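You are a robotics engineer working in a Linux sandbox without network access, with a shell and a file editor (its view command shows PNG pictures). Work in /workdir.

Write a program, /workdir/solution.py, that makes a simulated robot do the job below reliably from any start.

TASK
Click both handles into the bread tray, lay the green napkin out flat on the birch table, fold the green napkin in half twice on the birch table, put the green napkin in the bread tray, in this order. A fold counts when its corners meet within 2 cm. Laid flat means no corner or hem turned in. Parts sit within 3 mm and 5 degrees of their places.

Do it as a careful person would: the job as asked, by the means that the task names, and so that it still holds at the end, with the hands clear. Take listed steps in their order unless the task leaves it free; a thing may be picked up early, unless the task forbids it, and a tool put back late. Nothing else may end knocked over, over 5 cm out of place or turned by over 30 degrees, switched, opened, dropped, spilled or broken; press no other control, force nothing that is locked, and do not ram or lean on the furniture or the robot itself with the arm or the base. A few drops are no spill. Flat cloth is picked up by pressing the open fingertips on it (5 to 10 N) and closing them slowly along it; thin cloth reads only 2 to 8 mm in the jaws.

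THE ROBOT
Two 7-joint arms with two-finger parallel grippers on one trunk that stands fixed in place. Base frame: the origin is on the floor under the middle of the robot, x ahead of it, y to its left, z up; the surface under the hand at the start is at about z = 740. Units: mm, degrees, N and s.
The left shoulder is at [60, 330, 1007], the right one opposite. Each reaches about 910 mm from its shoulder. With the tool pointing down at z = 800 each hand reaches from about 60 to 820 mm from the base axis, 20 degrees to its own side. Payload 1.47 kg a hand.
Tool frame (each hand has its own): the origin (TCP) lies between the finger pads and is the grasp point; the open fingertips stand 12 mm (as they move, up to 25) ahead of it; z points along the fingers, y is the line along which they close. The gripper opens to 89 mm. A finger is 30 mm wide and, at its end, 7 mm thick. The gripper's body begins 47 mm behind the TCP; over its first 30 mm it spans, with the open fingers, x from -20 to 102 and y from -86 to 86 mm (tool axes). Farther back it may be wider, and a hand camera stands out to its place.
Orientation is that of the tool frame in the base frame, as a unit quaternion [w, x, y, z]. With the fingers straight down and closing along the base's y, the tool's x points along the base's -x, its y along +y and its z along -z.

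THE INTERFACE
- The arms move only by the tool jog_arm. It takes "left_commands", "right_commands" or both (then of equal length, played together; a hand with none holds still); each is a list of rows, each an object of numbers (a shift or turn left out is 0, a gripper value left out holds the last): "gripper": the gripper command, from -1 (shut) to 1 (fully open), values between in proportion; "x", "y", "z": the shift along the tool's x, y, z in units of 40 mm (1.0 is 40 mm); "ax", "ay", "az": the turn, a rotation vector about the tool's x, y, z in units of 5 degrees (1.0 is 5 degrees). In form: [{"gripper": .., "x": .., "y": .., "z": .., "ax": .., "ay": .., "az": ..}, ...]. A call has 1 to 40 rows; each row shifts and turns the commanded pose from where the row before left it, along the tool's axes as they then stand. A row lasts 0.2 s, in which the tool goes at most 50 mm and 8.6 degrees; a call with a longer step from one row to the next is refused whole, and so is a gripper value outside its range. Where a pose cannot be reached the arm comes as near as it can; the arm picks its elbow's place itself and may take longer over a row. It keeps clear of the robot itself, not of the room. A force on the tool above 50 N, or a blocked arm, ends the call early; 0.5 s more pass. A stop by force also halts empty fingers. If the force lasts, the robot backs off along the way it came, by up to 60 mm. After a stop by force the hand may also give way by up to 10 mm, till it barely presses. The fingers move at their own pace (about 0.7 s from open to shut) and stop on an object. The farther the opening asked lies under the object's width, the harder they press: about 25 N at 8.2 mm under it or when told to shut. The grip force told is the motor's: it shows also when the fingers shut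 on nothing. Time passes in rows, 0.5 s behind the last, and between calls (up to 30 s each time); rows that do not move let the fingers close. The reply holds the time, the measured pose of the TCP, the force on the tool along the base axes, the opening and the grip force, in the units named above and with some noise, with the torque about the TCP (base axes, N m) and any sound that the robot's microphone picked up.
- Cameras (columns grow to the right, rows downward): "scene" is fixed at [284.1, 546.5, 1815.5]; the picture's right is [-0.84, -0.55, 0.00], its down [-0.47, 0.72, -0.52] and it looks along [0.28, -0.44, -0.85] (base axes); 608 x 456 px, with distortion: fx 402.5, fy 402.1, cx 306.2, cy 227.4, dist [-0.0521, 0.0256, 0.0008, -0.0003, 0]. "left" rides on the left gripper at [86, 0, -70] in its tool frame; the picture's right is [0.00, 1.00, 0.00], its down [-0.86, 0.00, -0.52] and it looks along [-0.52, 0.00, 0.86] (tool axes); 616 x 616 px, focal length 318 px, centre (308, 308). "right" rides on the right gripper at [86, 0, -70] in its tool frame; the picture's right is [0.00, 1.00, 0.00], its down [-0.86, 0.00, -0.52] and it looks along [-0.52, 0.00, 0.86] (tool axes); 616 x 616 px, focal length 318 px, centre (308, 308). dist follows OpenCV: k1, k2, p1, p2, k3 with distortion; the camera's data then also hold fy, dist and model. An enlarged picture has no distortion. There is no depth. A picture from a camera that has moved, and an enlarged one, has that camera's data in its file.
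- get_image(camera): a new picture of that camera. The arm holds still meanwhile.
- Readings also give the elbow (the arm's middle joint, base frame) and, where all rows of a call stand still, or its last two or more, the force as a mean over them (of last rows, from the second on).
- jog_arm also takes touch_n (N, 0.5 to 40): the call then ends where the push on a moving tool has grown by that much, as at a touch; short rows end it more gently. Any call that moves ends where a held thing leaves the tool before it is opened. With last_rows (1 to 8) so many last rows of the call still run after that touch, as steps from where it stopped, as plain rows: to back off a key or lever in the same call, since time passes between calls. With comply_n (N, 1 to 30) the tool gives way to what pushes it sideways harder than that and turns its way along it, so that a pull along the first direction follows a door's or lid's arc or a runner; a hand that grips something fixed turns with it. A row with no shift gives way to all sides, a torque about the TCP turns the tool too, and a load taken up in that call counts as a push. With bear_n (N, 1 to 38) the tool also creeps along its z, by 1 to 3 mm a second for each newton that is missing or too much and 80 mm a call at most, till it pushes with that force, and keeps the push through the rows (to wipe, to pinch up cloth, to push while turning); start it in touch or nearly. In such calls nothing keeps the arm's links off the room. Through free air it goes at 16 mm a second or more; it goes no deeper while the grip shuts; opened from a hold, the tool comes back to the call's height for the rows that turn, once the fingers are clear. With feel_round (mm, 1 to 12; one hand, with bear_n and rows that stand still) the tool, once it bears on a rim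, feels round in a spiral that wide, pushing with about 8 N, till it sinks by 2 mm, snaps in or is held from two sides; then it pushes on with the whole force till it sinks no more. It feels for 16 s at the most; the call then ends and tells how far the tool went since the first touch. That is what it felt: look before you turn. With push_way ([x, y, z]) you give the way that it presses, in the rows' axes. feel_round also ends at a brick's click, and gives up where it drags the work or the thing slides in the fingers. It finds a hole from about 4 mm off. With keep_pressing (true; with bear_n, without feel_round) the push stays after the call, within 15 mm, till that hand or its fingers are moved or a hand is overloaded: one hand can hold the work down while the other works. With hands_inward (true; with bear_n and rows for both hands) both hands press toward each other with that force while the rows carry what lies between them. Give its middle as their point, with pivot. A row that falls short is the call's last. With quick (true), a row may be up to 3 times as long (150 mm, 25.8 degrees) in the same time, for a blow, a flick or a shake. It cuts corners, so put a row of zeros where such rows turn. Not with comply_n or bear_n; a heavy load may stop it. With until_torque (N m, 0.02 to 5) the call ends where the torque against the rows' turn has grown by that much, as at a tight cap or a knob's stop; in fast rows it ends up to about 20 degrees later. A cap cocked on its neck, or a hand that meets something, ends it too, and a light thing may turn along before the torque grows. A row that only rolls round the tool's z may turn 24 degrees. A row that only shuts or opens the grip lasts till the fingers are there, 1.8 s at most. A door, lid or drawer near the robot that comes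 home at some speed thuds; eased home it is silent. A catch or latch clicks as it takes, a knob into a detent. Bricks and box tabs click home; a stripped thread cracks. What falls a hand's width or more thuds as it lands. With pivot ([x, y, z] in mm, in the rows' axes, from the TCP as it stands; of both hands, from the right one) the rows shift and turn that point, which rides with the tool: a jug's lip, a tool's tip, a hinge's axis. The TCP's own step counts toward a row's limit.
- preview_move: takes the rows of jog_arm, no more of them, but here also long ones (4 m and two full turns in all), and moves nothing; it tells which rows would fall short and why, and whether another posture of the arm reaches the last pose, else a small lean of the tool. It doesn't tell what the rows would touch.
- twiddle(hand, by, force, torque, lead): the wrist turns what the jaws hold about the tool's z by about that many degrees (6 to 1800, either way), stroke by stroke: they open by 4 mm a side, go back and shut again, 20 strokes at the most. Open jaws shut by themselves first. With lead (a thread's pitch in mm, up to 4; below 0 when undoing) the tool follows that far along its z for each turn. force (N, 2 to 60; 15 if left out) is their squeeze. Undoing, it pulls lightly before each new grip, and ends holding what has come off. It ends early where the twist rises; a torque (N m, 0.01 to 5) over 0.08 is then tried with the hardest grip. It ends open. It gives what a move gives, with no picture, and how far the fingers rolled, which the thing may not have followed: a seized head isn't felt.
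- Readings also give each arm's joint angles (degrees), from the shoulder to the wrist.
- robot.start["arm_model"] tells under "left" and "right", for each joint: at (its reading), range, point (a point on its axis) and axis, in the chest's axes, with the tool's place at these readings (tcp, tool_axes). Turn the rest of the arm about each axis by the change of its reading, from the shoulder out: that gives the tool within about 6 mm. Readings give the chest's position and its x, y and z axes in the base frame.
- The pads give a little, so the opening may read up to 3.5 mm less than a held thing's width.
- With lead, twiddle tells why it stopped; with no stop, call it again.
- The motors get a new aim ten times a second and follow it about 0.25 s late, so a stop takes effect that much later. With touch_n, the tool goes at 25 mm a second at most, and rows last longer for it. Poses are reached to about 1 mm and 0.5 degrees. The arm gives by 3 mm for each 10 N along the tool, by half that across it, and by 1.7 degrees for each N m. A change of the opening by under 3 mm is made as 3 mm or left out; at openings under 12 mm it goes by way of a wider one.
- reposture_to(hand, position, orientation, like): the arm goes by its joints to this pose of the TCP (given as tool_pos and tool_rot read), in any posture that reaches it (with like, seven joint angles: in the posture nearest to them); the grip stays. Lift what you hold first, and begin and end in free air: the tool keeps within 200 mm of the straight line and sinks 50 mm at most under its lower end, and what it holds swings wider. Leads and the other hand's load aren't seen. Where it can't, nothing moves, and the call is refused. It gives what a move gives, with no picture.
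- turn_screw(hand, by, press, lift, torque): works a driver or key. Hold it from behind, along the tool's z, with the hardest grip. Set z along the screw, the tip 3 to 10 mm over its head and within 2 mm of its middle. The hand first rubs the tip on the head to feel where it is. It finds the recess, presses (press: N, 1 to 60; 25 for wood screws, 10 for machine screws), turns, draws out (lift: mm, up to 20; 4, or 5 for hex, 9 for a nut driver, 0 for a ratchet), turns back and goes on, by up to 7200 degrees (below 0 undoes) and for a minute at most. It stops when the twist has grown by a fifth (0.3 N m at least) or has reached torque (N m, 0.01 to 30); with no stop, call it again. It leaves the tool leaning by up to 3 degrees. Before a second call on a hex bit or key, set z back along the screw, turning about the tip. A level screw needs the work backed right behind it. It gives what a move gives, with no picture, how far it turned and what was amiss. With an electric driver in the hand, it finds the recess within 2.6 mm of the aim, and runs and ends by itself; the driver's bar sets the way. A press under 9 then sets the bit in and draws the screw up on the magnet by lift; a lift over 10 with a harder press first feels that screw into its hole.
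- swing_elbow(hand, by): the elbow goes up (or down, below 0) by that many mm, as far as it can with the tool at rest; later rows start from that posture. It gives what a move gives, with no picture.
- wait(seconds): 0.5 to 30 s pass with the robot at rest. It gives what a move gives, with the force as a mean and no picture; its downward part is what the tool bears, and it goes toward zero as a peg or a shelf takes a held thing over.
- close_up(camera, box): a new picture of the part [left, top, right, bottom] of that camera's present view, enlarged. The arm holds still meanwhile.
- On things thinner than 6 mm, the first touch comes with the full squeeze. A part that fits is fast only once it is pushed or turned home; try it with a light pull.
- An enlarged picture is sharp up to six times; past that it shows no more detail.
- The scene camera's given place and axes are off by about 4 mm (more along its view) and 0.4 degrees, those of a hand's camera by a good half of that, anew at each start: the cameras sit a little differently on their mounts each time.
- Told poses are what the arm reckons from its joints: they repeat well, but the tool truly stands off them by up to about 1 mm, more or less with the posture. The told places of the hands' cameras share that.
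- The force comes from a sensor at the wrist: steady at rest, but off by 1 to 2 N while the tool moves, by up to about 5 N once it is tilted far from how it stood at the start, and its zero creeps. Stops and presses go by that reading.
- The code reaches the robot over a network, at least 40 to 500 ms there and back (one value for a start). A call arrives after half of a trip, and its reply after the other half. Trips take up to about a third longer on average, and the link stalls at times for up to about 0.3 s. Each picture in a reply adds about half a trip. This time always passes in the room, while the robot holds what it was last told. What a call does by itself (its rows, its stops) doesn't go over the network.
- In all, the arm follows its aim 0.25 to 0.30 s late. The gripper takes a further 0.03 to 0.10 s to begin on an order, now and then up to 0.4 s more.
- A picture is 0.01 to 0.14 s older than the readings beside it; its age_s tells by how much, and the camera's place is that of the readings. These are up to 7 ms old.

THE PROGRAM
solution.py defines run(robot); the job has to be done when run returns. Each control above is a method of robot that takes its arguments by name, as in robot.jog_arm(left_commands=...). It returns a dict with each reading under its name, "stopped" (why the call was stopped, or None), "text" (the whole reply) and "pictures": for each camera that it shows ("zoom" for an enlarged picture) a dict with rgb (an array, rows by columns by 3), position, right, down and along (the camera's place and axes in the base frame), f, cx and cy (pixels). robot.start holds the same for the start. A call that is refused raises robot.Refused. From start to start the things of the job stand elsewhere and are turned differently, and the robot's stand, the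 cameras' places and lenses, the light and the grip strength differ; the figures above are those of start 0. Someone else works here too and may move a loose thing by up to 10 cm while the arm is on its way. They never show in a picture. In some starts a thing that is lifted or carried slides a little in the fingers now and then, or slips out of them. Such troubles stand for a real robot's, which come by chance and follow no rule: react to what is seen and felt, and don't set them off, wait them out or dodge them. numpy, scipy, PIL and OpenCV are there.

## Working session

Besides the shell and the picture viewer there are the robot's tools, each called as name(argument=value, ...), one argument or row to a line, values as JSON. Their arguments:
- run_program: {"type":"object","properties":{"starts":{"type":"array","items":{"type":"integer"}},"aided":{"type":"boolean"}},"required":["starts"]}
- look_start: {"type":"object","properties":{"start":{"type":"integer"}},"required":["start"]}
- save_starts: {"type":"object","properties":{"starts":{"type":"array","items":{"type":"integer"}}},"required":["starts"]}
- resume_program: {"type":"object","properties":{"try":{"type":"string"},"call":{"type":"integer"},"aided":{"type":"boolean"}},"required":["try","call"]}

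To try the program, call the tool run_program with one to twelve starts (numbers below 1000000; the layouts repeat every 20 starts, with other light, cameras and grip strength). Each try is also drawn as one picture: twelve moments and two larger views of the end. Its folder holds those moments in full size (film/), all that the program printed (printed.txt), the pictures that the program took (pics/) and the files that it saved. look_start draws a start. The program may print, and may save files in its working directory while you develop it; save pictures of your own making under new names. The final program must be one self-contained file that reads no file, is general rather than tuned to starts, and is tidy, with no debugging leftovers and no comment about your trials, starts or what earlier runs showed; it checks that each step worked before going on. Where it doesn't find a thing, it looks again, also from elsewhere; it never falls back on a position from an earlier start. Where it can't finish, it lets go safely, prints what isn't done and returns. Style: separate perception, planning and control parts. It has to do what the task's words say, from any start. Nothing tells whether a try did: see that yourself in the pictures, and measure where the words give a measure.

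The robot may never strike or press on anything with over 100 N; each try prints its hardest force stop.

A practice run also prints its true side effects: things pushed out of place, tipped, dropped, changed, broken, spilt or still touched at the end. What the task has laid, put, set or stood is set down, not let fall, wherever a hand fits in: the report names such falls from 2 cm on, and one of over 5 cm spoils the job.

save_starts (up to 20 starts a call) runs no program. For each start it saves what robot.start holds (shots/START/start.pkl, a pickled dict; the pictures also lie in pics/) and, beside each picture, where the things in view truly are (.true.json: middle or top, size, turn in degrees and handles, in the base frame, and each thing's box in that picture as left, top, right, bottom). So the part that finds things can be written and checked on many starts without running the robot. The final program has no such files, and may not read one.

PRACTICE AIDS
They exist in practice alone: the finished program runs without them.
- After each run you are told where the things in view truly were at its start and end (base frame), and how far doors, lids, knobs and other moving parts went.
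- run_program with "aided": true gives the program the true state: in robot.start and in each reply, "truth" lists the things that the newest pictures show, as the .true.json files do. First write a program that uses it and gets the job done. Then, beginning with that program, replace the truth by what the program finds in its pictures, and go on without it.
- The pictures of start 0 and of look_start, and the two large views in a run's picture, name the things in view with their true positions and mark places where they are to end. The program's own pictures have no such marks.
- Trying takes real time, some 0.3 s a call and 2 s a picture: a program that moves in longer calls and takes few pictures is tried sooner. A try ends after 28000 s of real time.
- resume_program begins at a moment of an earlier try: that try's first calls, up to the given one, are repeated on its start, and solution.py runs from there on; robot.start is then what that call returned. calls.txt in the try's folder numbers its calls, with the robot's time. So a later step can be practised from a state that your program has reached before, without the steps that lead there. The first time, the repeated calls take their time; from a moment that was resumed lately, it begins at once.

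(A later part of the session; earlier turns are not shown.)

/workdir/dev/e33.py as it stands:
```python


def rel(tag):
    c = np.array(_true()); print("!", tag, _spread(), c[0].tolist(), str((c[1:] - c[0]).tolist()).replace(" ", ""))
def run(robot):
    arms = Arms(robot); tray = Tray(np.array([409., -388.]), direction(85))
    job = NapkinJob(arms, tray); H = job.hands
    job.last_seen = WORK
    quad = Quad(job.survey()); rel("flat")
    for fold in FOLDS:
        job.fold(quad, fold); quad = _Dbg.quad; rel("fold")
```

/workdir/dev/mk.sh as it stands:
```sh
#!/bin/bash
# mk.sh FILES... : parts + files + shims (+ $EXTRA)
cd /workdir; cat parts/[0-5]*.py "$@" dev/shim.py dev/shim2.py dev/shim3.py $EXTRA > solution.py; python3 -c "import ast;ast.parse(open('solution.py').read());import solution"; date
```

```bash
cd /workdir; cat parts/00_head.py parts/10_see.py parts/12_see_cloth.py parts/20_plan.py parts/30_ctl.py
```

```text
"""Fit two handles to a bread tray, then flatten, fold and put away a napkin.

The file has five parts: geometry, perception (pictures to measurements),
planning (measurements to poses), control (poses to motion) and the job.
Lengths are in mm, angles in degrees, all in the robot's base frame.
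"""
import math
import re
from dataclasses import dataclass

import cv2
import numpy as np
from scipy import ndimage
from scipy.optimize import least_squares
from scipy.spatial.transform import Rotation

HANDS = ("left", "right")
SHOULDER = {"left": np.array([60., 330., 1007.]), "right": np.array([60., -330., 1007.])}
CAMERA_IN_TOOL = np.array([86., 0., -70.])
FULL_OPENING = 88.9
FINGERTIP = 24.5        # how far the nearly shut fingertips stand ahead of the TCP
TABLE = 740.

NAPKIN = 350.           # side of the napkin
TRAY_SIZE = (272., 256.)
TRAY_FLOOR, RIM = 748., 772.
SOCKET_OFFSET = 128.5   # from the tray's middle to the holes of an end wall
PEG_SPACING = 80.
COLLAR, PEG_TIP = 41., 59.      # below the axis of a handle's bar
BLOCK_TOP = 766.


class Trouble(Exception):
    """A step that cannot be finished."""


# ---------------------------------------------------------------- geometry
# A pose is [x, y, z, yaw, lean_x, lean_y]. The yaw is not wrapped, so that it
# tells where the wrist is in its range; at 180 the hand camera is on the far
# side. The lean is the fingers' tilt from straight down, as a vector.

def unit(v):
    v = np.asarray(v, float)
    return v / max(np.linalg.norm(v), 1e-9)


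def heading(v):
    return math.degrees(math.atan2(v[1], v[0]))


def direction(degrees):
    return np.array([math.cos(math.radians(degrees)), math.sin(math.radians(degrees))])


def left_of(v):
    return np.array([-v[1], v[0]])


def nearest_turn(angle, target, period=360.):
    return angle + period * round((target - angle) / period)


def angle_between(a, b):
    return math.degrees(math.acos(np.clip(unit(a) @ unit(b), -1., 1.)))


def distance(a, b):
    return float(np.linalg.norm(np.asarray(a, float) - b))


def pose(xy, z, yaw, lean=(0., 0.)):
    return np.array([xy[0], xy[1], z, yaw, lean[0], lean[1]], float)


def lean_matrix(lean):
    return Rotation.from_rotvec([lean[1], -lean[0], 0.], degrees=True).as_matrix()


def tool_axes(p):
    turn = Rotation.from_euler("z", p[3], degrees=True).as_matrix()
    return lean_matrix(p[4:6]) @ turn @ np.diag([-1., 1., -1.])


def pose_of(place, axes, near_yaw):
    """The pose with these tool axes, its yaw as near as can be to a given one."""
    lean = unit(axes[:2, 2]) * angle_between(axes[:, 2], [0, 0, -1])
    yaw = heading(-(lean_matrix(lean).T @ axes)[:, 0])
    return pose(place, place[2], nearest_turn(yaw, near_yaw), lean)


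def fit_line(points):
    """Middle, direction (first point to last) and largest miss of a line fit."""
    middle = points.mean(0)
    along = np.linalg.svd(points - middle, full_matrices=False)[2][0]
    if along @ (points[-1] - points[0]) < 0:
        along = -along
    return middle, along, float(np.abs((points - middle) @ left_of(along)).max())


def crossing(p, u, q, v):
    """Where the line through p along u meets the line through q along v."""
    across = u @ left_of(v)
    return p + u * ((q - p) @ left_of(v)) / across if abs(across) > 1e-3 else (p + q) / 2


# -------------------------------------------------------------- perception

class Picture:
    """A hand camera's picture with its geometry and colour measures."""

    def __init__(self, data):
        self.rgb = np.asarray(data["rgb"])
        self.position = np.array(data["position"], float)
        self.axes = np.array([data["right"], data["down"], data["along"]], float)
        self.focal = data["f"]
        self.centre = np.array([data["cx"], data["cy"]]) - .5
        soft = cv2.GaussianBlur(self.rgb.astype(np.float32), (0, 0), 1.) + 4.
        self.brightness = soft.mean(2)
        self.green = np.log(soft[..., 1] / soft[..., 0])
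        self.yellow = np.log(soft[..., 1] / soft[..., 2])
        self.wood = (self.yellow > .22) & (self.green < -.07) & (self.green > -.4)
        lit = self.wood & (self.brightness > 90)
        self.wood_green = float(np.median(self.green[lit])) if lit.sum() > 2000 else -.21

    def pixels(self, points):
        local = (np.asarray(points, float) - self.position) @ self.axes.T
        return self.centre + self.focal * local[..., :2] / np.maximum(local[..., 2:], 1e-3)

    def rays(self, pixels):
        flat = (np.asarray(pixels, float) - self.centre) / self.focal
        return np.concatenate([flat, np.ones_like(flat[..., :1])], -1) @ self.axes

    def on_level(self, pixels, z):
        rays = self.rays(pixels)
        scale = (z - self.position[2]) / np.minimum(rays[..., 2:], -1e-3)
        return self.position[:2] + scale * rays[..., :2]

    def sample(self, image, xy, z):
        """The image's values at the places xy on the level z (0 outside it)."""
        xy = np.asarray(xy, float)
        uv = self.pixels(np.concatenate([xy, np.full_like(xy[..., :1], z)], -1))
        return ndimage.map_coordinates(image.astype(np.float32), [uv[..., 1], uv[..., 0]], order=1)


def cloth_mask(picture):
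    """Pixels of the largest green patch, or None."""
    excess = picture.green - picture.wood_green
    sure = (excess > .29) & (picture.yellow > .1) & (picture.brightness > 25)
    sure = ndimage.binary_opening(sure, iterations=2)
    if sure.sum() < 150:
        return None
    likely = (excess > .14) & (excess + picture.yellow > .31) & (picture.brightness > 18)
    likely &= ndimage.distance_transform_edt(~sure) < picture.focal / 18
    likely = ndimage.binary_opening(ndimage.binary_closing(np.pad(likely, 3, "edge"), iterations=2))[3:-3, 3:-3]
    labels, count = ndimage.label(likely)
    if not count:
        return None
    sizes = ndimage.sum(sure, labels, range(1, count + 1))
    return ndimage.binary_fill_holes(labels == 1 + np.argmax(sizes))


@dataclass
class Corner:
    """A point of the cloth's outline that juts out."""
    index: int              # place along the outline
    tip: np.ndarray
    ahead: np.ndarray       # directions of the two edges that leave the tip
    back: np.ndarray
    run_ahead: float        # how far these edges stay straight
    run_back: float
    angle: float
    blunt: float            # how far the outline stays short of the tip
    crease: float           # strength of the folds seen near the tip
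    clean: float            # 0 to 1: how like a bare, single corner it looks

    @property
    def inward(self):
        return unit(self.ahead + self.back)


class Cloth:
    """The napkin's outline on the table, one point a millimetre, anticlockwise."""

    def __init__(self, picture, mask, level=TABLE + 1):
        self.picture, self.mask, self.level = picture, mask, level
        contours, _ = cv2.findContours(mask.astype(np.uint8), cv2.RETR_EXTERNAL, cv2.CHAIN_APPROX_NONE)
        pixels = max(contours, key=len)[:, 0].astype(float)
        points = picture.on_level(ndimage.gaussian_filter1d(pixels, 1.2, axis=0, mode="wrap"), level)
        if cv2.contourArea(points.astype(np.float32), oriented=True) < 0:
            points = points[::-1]
        closed = np.vstack([points, points[:1]])
        run = np.r_[0, np.cumsum(np.linalg.norm(np.diff(closed, axis=0), axis=1))]
        steps = np.arange(0, run[-1], 1.)
        self.outline = np.column_stack([np.interp(steps, run, closed[:, k]) for k in (0, 1)])
        moments = cv2.moments(self.outline.astype(np.float32))
        self.area = moments["m00"]
        self.middle = np.array([moments["m10"], moments["m01"]]) / max(self.area, 1.)
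        self.creases = self._crease_image()
        self.corners = self._find_corners()

    def span(self, first, last):
        step = 1 if last >= first else -1
        return self.outline[np.arange(first, last + step, step) % len(self.outline)]

    def depth(self, xy):
        """How far the place lies inside the outline (below 0: outside)."""
        return cv2.pointPolygonTest(self.outline.astype(np.float32), (float(xy[0]), float(xy[1])), True)

    def crease_near(self, tip, ahead, back, reach):
        """The strength of the folds seen within reach of a corner."""
        a, b = np.meshgrid(np.arange(reach), np.arange(reach))
        patch = (tip + a[..., None] * ahead + b[..., None] * back)[np.hypot(a, b) < reach]
        return float(np.percentile(self.picture.sample(self.creases, patch, self.level), 98))

    def _crease_image(self):
        """Change of log brightness per mm inside the cloth."""
        pixel = distance(self.picture.position, np.r_[self.middle, self.level]) / self.picture.focal
        inner = ndimage.binary_erosion(self.mask, iterations=int(3 + 3.5 / pixel))
        slope = ndimage.gaussian_gradient_magnitude(np.log(self.picture.brightness), .8 / pixel)
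        return slope / pixel * inner

    def _straight_run(self, index, step):
        for length in range(30, int(NAPKIN) + 20, 10):
            if fit_line(self.span(index + 4 * step, index + length * step))[2] > 2.5 + length / 80:
                return length - 10.
        return NAPKIN

    def _find_corners(self):
        ahead = np.roll(self.outline, -14, 0) - self.outline
        back = np.roll(self.outline, 14, 0) - self.outline
        inner = np.degrees(np.arctan2(ahead[:, 0] * back[:, 1] - ahead[:, 1] * back[:, 0],
                                      (ahead * back).sum(1))) % 360
        inner = ndimage.gaussian_filter1d(inner, 1., mode="wrap")
        peaks = (inner == ndimage.minimum_filter1d(inner, 25, mode="wrap")) & (inner < 150)
        return [self._describe(int(i)) for i in np.flatnonzero(peaks)]

    def _describe(self, index):
        p, ahead, miss_ahead = fit_line(self.span(index + 4, index + 26))
        q, back, miss_back = fit_line(self.span(index - 4, index - 26))
        tip = crossing(p, ahead, q, back)
        blunt = float(np.linalg.norm(self.span(index - 8, index + 8) - tip, axis=1).min())
        if blunt > 4:
            tip = self.outline[index]
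        angle = angle_between(ahead, back)
        crease = self.crease_near(tip, ahead, back, 45.)
        flaws = np.array([(angle - 90) / 16, max(blunt - 1.3, 0) / 1.5,
                          max(max(miss_ahead, miss_back) - .8, 0) / 1.5, min(max(crease - .02, 0) / .04, 1.4)])
        return Corner(index, tip, ahead, back, self._straight_run(index, 1), self._straight_run(index, -1),
                      angle, blunt, crease, float(1 / (1 + flaws @ flaws)))


class Quad:
    """The four straight sides that fit the cloth's outline best.

    Its corners run anticlockwise: near right, far right, far left, near left for one who faces that way."""

    def __init__(self, cloth, facing=0.):
        self.facing = facing
        box = cv2.boxPoints(cv2.minAreaRect(cloth.outline.astype(np.float32))).astype(float)
        box = np.array(sorted(box, key=lambda corner: (heading(corner - box.mean(0)) - facing + 180) % 360))
        lines, self.waves = [], []
        for a, b in zip(box, np.roll(box, -1, 0)):
            along = unit(b - a)
            local = (cloth.outline - a) @ np.c_[along, left_of(along)] / distance(a, b)
            beside = (abs(local[:, 0] - .5) < .36) & ((cloth.outline - box.mean(0)) @ left_of(along) < 0)
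            points = cloth.outline[beside] if beside.sum() > 10 else np.array([a, b])
            fit = cv2.fitLine(points.astype(np.float32), cv2.DIST_HUBER, 0, .01, .01).ravel().astype(float)
            lines.append((fit[2:], fit[:2]))
            self.waves.append(float(np.abs((points - fit[2:]) @ left_of(fit[:2])).max()))
        self.corners = np.array([crossing(*lines[k - 1], *lines[k]) for k in range(4)])
        self.sides = np.linalg.norm(np.roll(self.corners, -1, 0) - self.corners, axis=1)
        self.gaps = np.array([-cloth.depth(corner) for corner in self.corners])
        self.middle = self.corners.mean(0)
        self.creases = np.array([cloth.crease_near(self.corners[k], *self.hems(k), 55. + 2 * np.clip(gap, 0, 60))
                                 for k, gap in enumerate(self.gaps)])
        u, v = (share[..., None] for share in np.meshgrid(*[np.linspace(.14, .86, 130)] * 2))
        a, b, c, d = self.corners
        inside = (1 - v) * (a + u * (b - a)) + v * (d + u * (c - d))
        self.bulge = float(np.percentile(cloth.picture.sample(cloth.creases, inside, cloth.level), 99))

    def hems(self, k):
        """Directions from a corner to the next one and to the one before."""
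        return unit(self.corners[(k + 1) % 4] - self.corners[k]), unit(self.corners[k - 1] - self.corners[k])

    def side(self, k):
        """The middle and the direction of the side that follows a corner."""
        return (self.corners[k] + self.corners[(k + 1) % 4]) / 2, self.hems(k)[0]

    def creased_corners(self):
        """The corners on which something lies turned over."""
        return [k for k in range(4) if self.creases[k] > .03 or (self.creases[k] > .021 and self.gaps[k] > 5)]

    def flawed_corners(self):
        return [k for k in range(4) if self.gaps[k] > 5 or self.creases[k] > .03]

    def is_rectangle(self, size, slack):
        """Whether the outline is that of a rectangle of this depth and width."""
        return np.abs(self.sides - np.tile(size, 2)).max() < slack and max(self.waves) < slack + 4


def edge_offset(picture, mask, tip, along, inward, stretch, reach=22.):
    """How far inward of its expected line the cloth's edge runs beside a corner, or None."""
    across = np.arange(-reach, reach + 6, .5)
    xy = tip + np.arange(*stretch, 2.)[:, None, None] * along + across[:, None] * inward
    inside = picture.sample(mask, xy, TABLE + 2) > .5
    usable = inside.any(1) & ~inside[:, 0]
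    return float(np.median(across[inside.argmax(1)][usable])) if usable.mean() > .6 else None


def corner_near(picture, tip, along, inward):
    """The square corner of the cloth near an expected one, or None; along and inward are its hems."""
    mask = cloth_mask(picture)
    for _ in range(2):
        if mask is None:
            return None
        offsets = [edge_offset(picture, mask, tip, along, inward, (8, 38)),
                   edge_offset(picture, mask, tip, inward, along, (14, 44))]
        if None in offsets:
            return None
        tip = tip + offsets[0] * inward + offsets[1] * along
    return tip


def hem_middle(picture, middle, along):
    """The middle of a whole hem near an expected place, or None; the cloth lies to the left of it."""
    mask, inward = cloth_mask(picture), left_of(along)
    if mask is None:
        return None
    ends = [edge_offset(picture, mask, middle - way * NAPKIN / 2, inward, way, (30, 90)) for way in (along, -along)]
    beside = [edge_offset(picture, mask, middle, way, inward, (10, 60)) for way in (along, -along)]
    if None in ends + beside:
        return None
    return middle + (ends[0] - ends[1]) / 2 * along + np.mean(beside) * inward


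def finger_offset(picture, tcp, axes):
    """How far to the tool's side the picture shows the fingers, against where they are."""
    offsets = np.arange(-70., 70.1, .25)
    shifts = []
    for ahead in (4., 7., 10.):
        uv = picture.pixels(tcp + np.c_[np.full_like(offsets, 15.), offsets, np.full_like(offsets, ahead)] @ axes.T)
        light = np.log(ndimage.map_coordinates(picture.brightness, uv[:, ::-1].T, order=1))
        steps = np.gradient(ndimage.gaussian_filter1d(light, 1.))
        mirrored = np.correlate(steps, -steps[::-1], "same")
        shifts.append(offsets[np.argmax(mirrored * (abs(offsets) < 12))] / 2)
    return float(np.median(shifts))


# ---------------------------------------------------------------- planning

REACH = 628.            # farthest that the wrist may be from the shoulder


def wrist_distance(hand, p):
    along = tool_axes(p)[:, 2]
    offset = p[:3] - 247. * along - SHOULDER[hand]
    height = offset @ along
    return math.hypot(height, np.linalg.norm(offset - height * along) - 76.)


def outward(hand, xy):
    return unit(np.asarray(xy[:2], float) - SHOULDER[hand][:2])


def easy_yaw(hand, xy):
    """The yaw in the middle of the wrist's range."""
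    return 180. + heading(outward(hand, xy))


def leaned_to_reach(hand, p):
    """The pose with its fingers tilted outward, just enough for the arm to get there."""
    p = p.copy()
    for _ in range(50):
        if wrist_distance(hand, p) <= REACH + 10:
            break
        p[4:6] += outward(hand, p)
    return p


def rows_needed(a, b, step, turn):
    swing = math.degrees(Rotation.from_matrix(tool_axes(a).T @ tool_axes(b)).magnitude())
    return max(1, math.ceil(distance(a[:3], b[:3]) / step), math.ceil(max(distance(a[3:], b[3:]), swing) / turn))


def paths_in_step(routes, step, turn):
    """Each hand's poses row by row along its route, all of them passing their stops together."""
    paths = {hand: route[:1] for hand, route in routes.items()}
    for k in range(max(map(len, routes.values())) - 1):
        legs = {hand: (r[min(k, len(r) - 1)], r[min(k + 1, len(r) - 1)]) for hand, r in routes.items()}
        count = max(rows_needed(a, b, step, turn) for a, b in legs.values())
        for hand, (a, b) in legs.items():
            paths[hand] += [a + (b - a) * (i + 1) / count for i in range(count)]
    return paths


def remaining(paths, poses, step, turn):
    """What is left of the paths for hands that were stopped at these poses."""
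    misses = sum(np.linalg.norm(np.array(path) - poses[hand], axis=1) for hand, path in paths.items())
    following = min(np.argmin(misses) + 1, len(misses) - 1)
    return paths_in_step({hand: [poses[hand], *path[following:]] for hand, path in paths.items()}, step, turn)


def viewing_pose(hand, xy, away, yaw=None, tilt=0.):
    """A pose from which the hand camera sees xy above its fingers, as steeply as it can."""
    yaw = easy_yaw(hand, xy) if yaw is None else yaw
    side = -direction(yaw)
    while True:
        p = pose(xy, TABLE, yaw, side * (15. + tilt))
        ray = lean_matrix(side * tilt) @ [0., 0., -1.]
        p[:3] -= away * ray + tool_axes(p) @ CAMERA_IN_TOOL
        if wrist_distance(hand, p) < REACH - 8 or tilt > 45:
            return p
        tilt += 3.


def bar_grip(handle, near_yaw, depth=2.):
    """The pose that grips the middle of a handle's bar from its back."""
    options = [pose_of(handle.bar + depth * handle.axes[:, 2], handle.axes * [side, side, 1], near_yaw)
               for side in (1, -1)]
    return min(options, key=lambda p: abs(p[3] - near_yaw))


def backed_off(p, by):
    """The pose drawn back along its fingers."""
    return np.r_[p[:3] - by * tool_axes(p)[:, 2], p[3:]]


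def seating_pose(tcp, axes, handle, middle, across, near_yaw):
    """The tool's pose at which the held handle stands on its collars over a pair of holes."""
    goal = seated_handle(middle, middle[2], heading(across))
    if goal.axes[:, 0] @ handle.axes[:, 0] < 0:
        goal.axes = goal.axes * [-1, -1, 1]
    turn = goal.axes @ handle.axes.T
    return pose_of(goal.bar + turn @ (tcp - handle.bar), turn @ axes, near_yaw)


def lying_grips(handle):
    """Places on a lying handle for the fingertips, each with the line along which they close."""
    legs = [(handle.points([side * PEG_SPACING / 2, 0, 24]), handle.axes[:2, 0]) for side in (1, -1)]
    return [(handle.bar, handle.axes[:2, 2])] + legs


# ----------------------------------------------------------------- control

def grip_value(opening):
    return float(np.clip(2 * opening / FULL_OPENING - 1, -1, 1))


def rows_along(path, openings=()):
    """The rows that lead from the first pose through the others, the first of them with these openings."""
    rows = []
    for last, p in zip(path[:-1], path[1:]):
        axes = tool_axes(last)
        shift = axes.T @ (p[:3] - last[:3]) / 40
        turn = Rotation.from_matrix(axes.T @ tool_axes(p)).as_rotvec(degrees=True) / 5
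        rows.append(dict(zip(("x", "y", "z", "ax", "ay", "az"), map(float, np.r_[shift, turn]))))
    for row, opening in zip(rows, openings):
        if opening is not None:
            row["gripper"] = grip_value(opening)
    return rows


class Arms:
    """Moves the hands to poses in the base frame and takes their pictures."""

    def __init__(self, robot):
        self.robot = robot
        self.reading = robot.start
        self.clicks = 0
        self.camera_offsets = {hand: [] for hand in HANDS}

    def call(self, name, **arguments):
        reply = getattr(self.robot, name)(**arguments)
        if "time" in reply:
            self.reading = reply
        self.clicks += len(re.findall(r"heard:.*(?:snap|click)", reply["text"]))
        return reply

    def axes(self, hand):
        w, x, y, z = self.reading[hand + "_tool_rot"]
        return Rotation.from_quat([x, y, z, w]).as_matrix()

    def pose(self, hand):
        wrist = self.reading[hand + "_joint angles"][6] * (1 if hand == "left" else -1)
        return pose_of(self.place(hand), self.axes(hand), easy_yaw(hand, self.place(hand)) + wrist)

    def place(self, hand):
        return np.array(self.reading[hand + "_tool_pos"], float)

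    def gap(self, hand):
        return self.reading[hand + "_finger_gap"]

    def squeeze(self, hand):
        return self.reading[hand + "_gripper_force"]

    def force(self, hand):
        return np.array(self.reading.get(hand + "_mean force", self.reading[hand + "_ft_force"]))

    def jog(self, rows, **options):
        """Play the hands' rows; returns why they were stopped, or None."""
        for first in range(0, max(map(len, rows.values())), 40):
            commands = {hand + "_commands": r[first:first + 40] for hand, r in rows.items()}
            stopped = self.call("jog_arm", **commands, **options)["stopped"]
            if stopped:
                return stopped
        return None

    def move(self, goals, step=48., turn=8., opening=None, rest=0, **options):
        """Take each hand through its list of poses, in step, and stay there for some rows."""
        paths = paths_in_step({hand: [self.pose(hand), *np.atleast_2d(g)] for hand, g in goals.items()}, step, turn)
        openings = opening if isinstance(opening, dict) else dict.fromkeys(goals, opening)
        for _ in range(3):
            stopped = self.jog({hand: rows_along(path + path[-1:] * rest, [openings.get(hand)])
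                                for hand, path in paths.items()}, **options)
            if not stopped or "left the tool" not in stopped or min(map(self.gap, goals)) < .8:
                break
            paths = remaining(paths, {hand: self.pose(hand) for hand in goals}, step, turn)
        return stopped

    def shifted(self, hand, x=0., y=0., z=0.):
        return self.pose(hand) + [x, y, z, 0, 0, 0]

    def grip(self, hands, openings, **options):
        rows = [{"gripper": grip_value(opening)} for opening in openings]
        return self.jog(dict.fromkeys(hands, rows), **options)

    def wait(self, seconds):
        self.call("wait", seconds=seconds)

    def _trued(self, hand, picture):
        """The picture with its camera's place set right by where the fingers show."""
        picture.position -= np.median(self.camera_offsets[hand]) * self.axes(hand)[:, 1]
        return picture

    def picture(self, hand):
        picture = Picture(self.call("get_image", camera=hand)["pictures"][hand])
        self.camera_offsets[hand].append(finger_offset(picture, self.place(hand), self.axes(hand)))
        return self._trued(hand, picture)

    def close_up(self, hand, pixels, margin=12):
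        """An enlarged picture of the square around these pixels."""
        low, high = np.min(pixels, 0), np.max(pixels, 0)
        size = int(np.clip((high - low).max() + 2 * margin, 100, 616))
        left, top = np.clip((low + high - size) / 2, 0, 616 - size).astype(int).tolist()
        reply = self.call("close_up", camera=hand, box=[left, top, left + size, top + size])
        return self._trued(hand, Picture(reply["pictures"]["zoom"]))
```

```bash
cd /workdir; cat dev/shim.py dev/shim2.py dev/shim3.py; bash dev/mk.sh dev/e33.py
```

```text
# ---- development shim
import sys, time, pickle, traceback
class _Dbg:
    n = 0
    truth = None
    arms = None
def _truth(name):
    return [t for t in (_Dbg.truth or []) if t["name"] == name]
_call = Arms.call
def _logged(self, name, **a):
    _Dbg.arms = self
    _Dbg.calls = getattr(_Dbg, "calls", 0) + 1
    r = _call(self, name, **a)
    if r.get("truth") is not None: _Dbg.truth = r["truth"]
    if name not in ("get_image", "close_up", "preview_move"):
        extra = [l for l in r["text"].split("\n") if not l.startswith(("left_", "right_", "chest", "time", "left joints", "right joints"))]
        hs = [h for h in HANDS if h + "_commands" in a or a.get("hand") == h] or HANDS
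        print("    #%d t=%.1f %s %s" % (_Dbg.calls, r["time"], name, {k: v for k, v in a.items() if "commands" not in k} or ""),
              *["| %s %s F%s M%s g%.1f/%.0f" % (h[0], np.round(self.pose(h), 1).tolist(), np.round(self.force(h), 1).tolist(), r[h + "_moment"], self.gap(h), r[h + "_gripper_force"]) for h in hs], *extra)
    return r
Arms.call = _logged
def draw_cloth(c, name, truth=None, marks=()):
    S = .8; half = 250
    g = np.arange(-half, half, S); m = c.middle
    X, Y = np.meshgrid(m[0] - g, m[1] - g, indexing="ij")
    uv = c.picture.pixels(np.dstack([X, Y, np.full_like(X, c.level)])).astype(np.float32)
    im = cv2.remap((255 * (c.picture.rgb / 255.) ** .7).astype(np.uint8), uv[..., 0], uv[..., 1], cv2.INTER_CUBIC)
    px = lambda q: (int((m[1] - q[1] + half) / S), int((m[0] - q[0] + half) / S))
    for k in c.corners:
        cv2.circle(im, px(k.tip), 3, (0, 0, 255), -1)
        cv2.putText(im, "%.2f" % k.clean, px(k.tip - 22 * k.inward + [-4, 20]), 0, .55, (0, 0, 200), 2)
    if truth:
        for k, q in enumerate(truth["own_corners"]):
            u = px(c.picture.on_level(c.picture.pixels(q), c.level))
            cv2.circle(im, u, 9, (255, 0, 0), 2)
        cv2.putText(im, "open %.2f" % truth["lies_open"], (5, im.shape[0] - 10), 0, .7, (255, 0, 0), 2)
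    cv2.putText(im, "%.2f (%d,%d)" % (c.area / NAPKIN ** 2, *m), (250, im.shape[0] - 10), 0, .7, (0, 0, 255), 2)
    for q in marks: cv2.drawMarker(im, px(q), (255, 255, 0), 0, 14, 2)
    cv2.imwrite(name, im[..., ::-1])
_pinit = Picture.__init__
def _pkeep(self, data):
    _pinit(self, data); self.data = data
Picture.__init__ = _pkeep
def note_cloth(c, tag=""):
    _Dbg.n += 1
    t = (_truth("green napkin") or [None])[0]
    name = "c%02d" % _Dbg.n
    pickle.dump((c.picture.data, t, c.level), open(name + ".pkl", "wb"))
    draw_cloth(c, name + ".png", t)
    print(name, tag, "area %.2f" % (c.area / NAPKIN ** 2), "true", t and np.array(t["own_corners"]).astype(int).tolist(), t and t["lies_open"])
_run = run
def run(robot):
    out = sys.stdout
    sys.stdout = open("log.txt", "w", buffering=1)
    _Dbg.truth = robot.start.get("truth")
    t0 = time.time()
    try:
        _run(robot)
    except Exception:
        print(traceback.format_exc()); print(traceback.format_exc().strip().split("\n")[-1][-60:], file=out)
    finally:
        sys.stdout.close(); sys.stdout = out
        print("real %d s;" % (time.time() - t0), *[l for l in open("log.txt").read().split("\n") if l.startswith("!")])
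def scene(arms, point, size=400, tag=""):
    if not hasattr(_Dbg, "scene"):
        _Dbg.scene = Picture(arms.call("get_image", camera="scene")["pictures"]["scene"])
    P = _Dbg.scene; u = P.pixels(point); s = int(P.focal * size / distance(P.position, point))
    l, t = int(np.clip(u[0] - s / 2, 0, 608 - s)), int(np.clip(u[1] - s / 2, 0, 456 - s))
    im = arms.call("close_up", camera="scene", box=[l, t, l + s, t + s])["pictures"]["zoom"]["rgb"]
    _snaps[0] += 1
    cv2.imwrite("s%02d_sc_%s.png" % (_snaps[0], tag), (255 * (np.asarray(im) / 255.) ** .7).astype(np.uint8)[::-1, ::-1, ::-1])
    print("> scene", tag, _true())
def side(arms, point, size=330, tag=""):
    """the left camera, from wherever it is"""
    R = arms.axes("left"); pos = arms.place("left") + R @ CAMERA_IN_TOOL
    snap(arms, "left", size, tag, point); print("> side", tag, _true())
def scene(arms, point, size=400, tag=""):
    if not hasattr(_Dbg, "scene"):
        _Dbg.scene = Picture(arms.call("get_image", camera="scene")["pictures"]["scene"])
    P = _Dbg.scene; u = P.pixels(point); s = int(P.focal * size / distance(P.position, point))
    l, t = int(np.clip(u[0] - s / 2, 0, 608 - s)), int(np.clip(u[1] - s / 2, 0, 456 - s))
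    im = arms.call("close_up", camera="scene", box=[l, t, l + s, t + s])["pictures"]["zoom"]["rgb"]
    _snaps[0] += 1
    cv2.imwrite("s%02d_sc_%s.png" % (_snaps[0], tag), (255 * (np.asarray(im) / 255.) ** .7).astype(np.uint8)[::-1, ::-1, ::-1])
    print("> scene", tag, _true())
def side(arms, point, size=330, tag=""):
    """the left camera, from wherever it is"""
    R = arms.axes("left"); pos = arms.place("left") + R @ CAMERA_IN_TOOL
    snap(arms, "left", size, tag, point); print("> side", tag, _true())
_snaps = [0]
def snap(arms, hand, size=110, tag="", point=None):
    R = arms.axes(hand); pos = arms.place(hand) + R @ CAMERA_IN_TOOL
    point = arms.place(hand) + 20 * R[:, 2] if point is None else point
    loc = np.array([R[:, 1], R @ [-.856, 0, -.517], R @ [-.517, 0, .856]]) @ (point - pos)
    u = 308 + 318 * loc[:2] / loc[2]; s = int(np.clip(318 * size / loc[2], 40, 616))
    l, t = np.clip(u - s / 2, 0, 616 - s).astype(int).tolist()
    im = arms.call("close_up", camera=hand, box=[l, t, l + s, t + s])["pictures"]["zoom"]["rgb"]
    _snaps[0] += 1
    im = (255 * (np.asarray(im) / 255.) ** .7).astype(np.uint8)
    cv2.imwrite("s%02d_%s_%s.png" % (_snaps[0], hand[0], tag), im[::-1, ::-1, ::-1])
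def _wrap(cls, name, before=None, after=None):
    f = getattr(cls, name)
    def g(self, *a, **k):
        if before: before(self, *a, **k)
        r = f(self, *a, **k)
        if after: after(self, r, *a, **k)
        return r
    setattr(cls, name, g)
def _true():
    t = (_truth("green napkin") or [None])[0]
    return t and np.array(t["own_corners"]).astype(int).tolist()
def _spread():
    c = _true()
    return c and round(max(distance(a, np.array(b)) for a in c for b in c))
def _viewed(job, c, *a, **k):
    if c is None: return
    note_cloth(c, a[0])
    q = Quad(c, -48 if 1.6 < np.divide(*sorted(cv2.minAreaRect(c.outline.astype(np.float32))[1])[::-1]) else 0); print("q  t=%d" % job.arms.reading["time"], q.corners.round().astype(int).tolist(), "sides", q.sides.round(), "gaps", q.gaps.round(), "waves", np.round(q.waves), "cr", (q.creases * 1000).round(), "bulge", round(q.bulge * 1000))
    _Dbg.quad = q
_wrap(NapkinJob, "view", after=_viewed)
for _n in ("relay", "hang", "lay", "shake_out", "iron_corners", "fetch_back", "put_away"):
    _wrap(NapkinJob, _n, before=lambda self, *a, _n=_n, **k: print("> " + _n, *[round(x, 1) for x in a if isinstance(x, (int, float))], *[x for x in a if isinstance(x, list) and _n != "lay"], *["pair %.2f %d %s" % (x.score, x.turn, x.hem) for x in a if isinstance(x, Pair)]))
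def _corner_shots(job, hand, ks, tag):
    for k in ks:
        snap(job.arms, hand, 90, tag + str(k), np.r_[_Dbg.quad.corners[k], 748])
def _folded(job, r, quad, fold):
    print("! fold", fold.layers, r is not None, "t=%d" % job.arms.reading["time"], _spread() if fold.layers == 2 else "")
    if r is not None and CORNERS: _corner_shots(job, "left", (0, 3) if fold.layers == 1 else (0,), "f%d_" % fold.layers)
def _put(job, r, quad):
    print("! put", r, "t=%d" % job.arms.reading["time"], _spread())
    if CORNERS: _corner_shots(job, "right", (1,), "put")
CORNERS = True
_wrap(NapkinJob, "flatten", after=lambda self, r: print("! flat t=%d" % self.arms.reading["time"]))
_wrap(NapkinJob, "fold", after=_folded)
_wrap(NapkinJob, "put_away", after=_put)
_wrap(ClothHands, "pinch", after=lambda self, r, P, *a: print("> pinched", r, {h[0]: (p.anchor.round().tolist(), round(heading(p.out)), self.arms.gap(h)) for h, p in P.items()}, "jam", self.jammed))
_corner_near = corner_near
def corner_near(picture, tip, *a):
    r = _corner_near(picture, tip, *a); print("> corner", tip.round(1), "->", None if r is None else r.round(1), "true", _true()); return r
_hem_middle = hem_middle
def hem_middle(picture, middle, along):
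    r = _hem_middle(picture, middle, along); print("> middle", middle.round(1), "->", None if r is None else r.round(1)); return r
_wrap(NapkinJob, "lay", before=lambda self, s: print("> hanging", _spread(), _true(), [self.arms.gap(h) for h in HANDS]), after=lambda self, r, s: print("> down", _spread(), _true(), [self.arms.gap(h) for h in HANDS]))
_curtain = curtain
def curtain(middle, along, spacing, stops):
    if stops is INTO_TRAY:
        for h in HANDS:
            pickle.dump((_Dbg.arms.picture(h).data, middle, along), open("over_%s.pkl" % h, "wb"))
    print("> curtain", stops[0], _spread(), _true())
    return _curtain(middle, along, spacing, stops)
def _h(h): return None if h is None else "bar %s tilt %.1f miss %.2f" % (h.bar.round(1), h.tilt, h.miss)
_held = held_handle
def held_handle(picture, tcp, axes):
    h = _held(picture, tcp, axes); print("> held", (axes.T @ (h.bar - tcp)).round(1), "tip", (axes.T @ (h.points([0, 0, 59]) - tcp)).round(1), "miss %.2f" % h.miss); return h
_fs = find_socket
def find_socket(*a):
    r = _fs(*a); print("> socket", r and r[0].round(1)); return r
for _n in ("fetch_standing", "fetch_loose", "insert", "is_fast", "hand_over", "lay_down"):
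    _wrap(HandleJob, _n, after=lambda self, r, *a, _n=_n, **k: print("> did", _n, r, "t=%d" % self.arms.reading["time"]))
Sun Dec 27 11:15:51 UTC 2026
```

resume_program(
  try="050_start2",
  call=107,
  aided=true,
)

```text
start 2: the program ran to its end; ended at 358 s after 50 calls; force stops 0; side effects: none; picture: runs/056_start2/film.png
truly, at the start (base frame, mm): bread tray middle [408.0, -388.0, 756.0], turned -95.0 degrees; brass handle middle [631.0, -459.0, 779.0], turned -175.0 degrees; brass handle middle [620.0, -339.0, 779.0], turned -175.0 degrees; green napkin middle [501.0, 321.0, 761.0], its own corners [[408.0, 286.0, 741.0], [465.0, 387.0, 741.0], [472.0, 339.0, 752.0], [552.0, 218.0, 741.0]], 21% lying open; birch table top [646.0, -330.0, 740.0], turned -90.0 degrees; bread tray top [408.0, -388.0, 748.0], turned -95.0 degrees
truly, at the end (base frame, mm): bread tray middle [409.0, -388.0, 756.0], turned -95.0 degrees; brass handle middle [398.0, -516.0, 785.0], turned -95.0 degrees; brass handle middle [419.0, -260.0, 785.0], turned -94.0 degrees; green napkin middle [463.0, 46.0, 745.0], its own corners [[372.0, 123.0, 742.0], [382.0, 143.0, 741.0], [346.0, 55.0, 741.0], [349.0, 64.0, 741.0]], 27% lying open; birch table top [646.0, -330.0, 740.0], turned -90.0 degrees; bread tray top [409.0, -388.0, 748.0], turned -95.0 degrees; handle block middle [625.0, -399.0, 753.0], turned -85.0 degrees
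real 627 s; ! flat 498 [281, 255, 744] [[-3,-356,-3],[344,-354,4],[345,0,8]] ! fold 1 False t=302  ! fold 368 [576, 331, 746] [[-271,-230,-5],[-274,-245,-5],[-7,-8,-5]] ! fold 2 False t=356 95 ! fold 95 [372, 123, 742] [[10,20,-1],[-26,-68,-1],[-23,-59,-1]]
```

```bash
cd /workdir/runs/056_start2; ls; grep -v "^    #" log.txt | cut -c1-260
```

```text
c01.pkl
c01.png
c02.pkl
c02.png
c03.pkl
c03.png
calls.txt
film
film.png
log.txt
pics
printed.txt
solution.py
c01 left area 0.99 true [[281, 255, 744], [278, -101, 741], [625, -99, 748], [626, 255, 752]] 0.99
q  t=248 [[273, -100], [624, -95], [623, 250], [275, 250]] sides [351. 346. 348. 350.] gaps [ 4.  2. -2.  3.] waves [2. 1. 2. 2.] cr [19. 15. 14. 15.] bulge 15
! flat 498 [281, 255, 744] [[-3,-356,-3],[344,-354,4],[345,0,8]]
> middle [449.1 250.3] -> [453.4 251.8]
> middle [448.6 -97.4] -> [455.  -98.4]
> pinched True {'l': ([453.0, 239.0], -180, 2.2), 'r': ([455.0, -85.0], 1, 2.2)} jam []
> hanging 363 [[440, 262, 771], [441, -90, 775], [466, -100, 769], [492, 250, 783]] [2.2, 2.2]
> lay
> down 370 [[575, 333, 746], [303, 103, 741], [301, 85, 741], [565, 325, 741]] [2.2, 2.2]
c02 left area 0.48 true [[576, 331, 746], [305, 101, 741], [302, 86, 741], [569, 323, 741]] 0.49
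q  t=302 [[288, 102], [410, -27], [663, 208], [567, 337]] sides [177. 345. 161. 365.] gaps [17.  3. -3.  7.] waves [2. 2. 1. 9.] cr [23. 33. 15. 17.] bulge 28
! fold 1 False t=302 
! fold 368 [576, 331, 746] [[-271,-230,-5],[-274,-245,-5],[-7,-8,-5]]
> middle [427.6 219.2] -> [429.9 217.2]
> middle [536.7  90.5] -> [541.8  88.7]
> pinched True {'l': ([438.0, 207.0], -140, 11.5), 'r': ([533.0, 98.0], 43, 3.3)} jam ['left']
> hanging 77 [[499, 215, 751], [493, 232, 769], [450, 175, 741], [470, 176, 741]] [11.5, 3.3]
> lay
> down 95 [[361, 118, 741], [370, 141, 741], [338, 52, 741], [341, 62, 741]] [11.5, 3.3]
c03 left area 0.27 true [[372, 123, 742], [382, 143, 741], [346, 55, 741], [349, 64, 741]] 0.27
q  t=356 [[362, -52], [563, -19], [541, 165], [374, 128]] sides [203. 185. 171. 180.] gaps [25.  4. 14.  3.] waves [ 2.  1. 51. 23.] cr [31. 20. 18. 33.] bulge 21
! fold 2 False t=356 95
! fold 95 [372, 123, 742] [[10,20,-1],[-26,-68,-1],[-23,-59,-1]]
```

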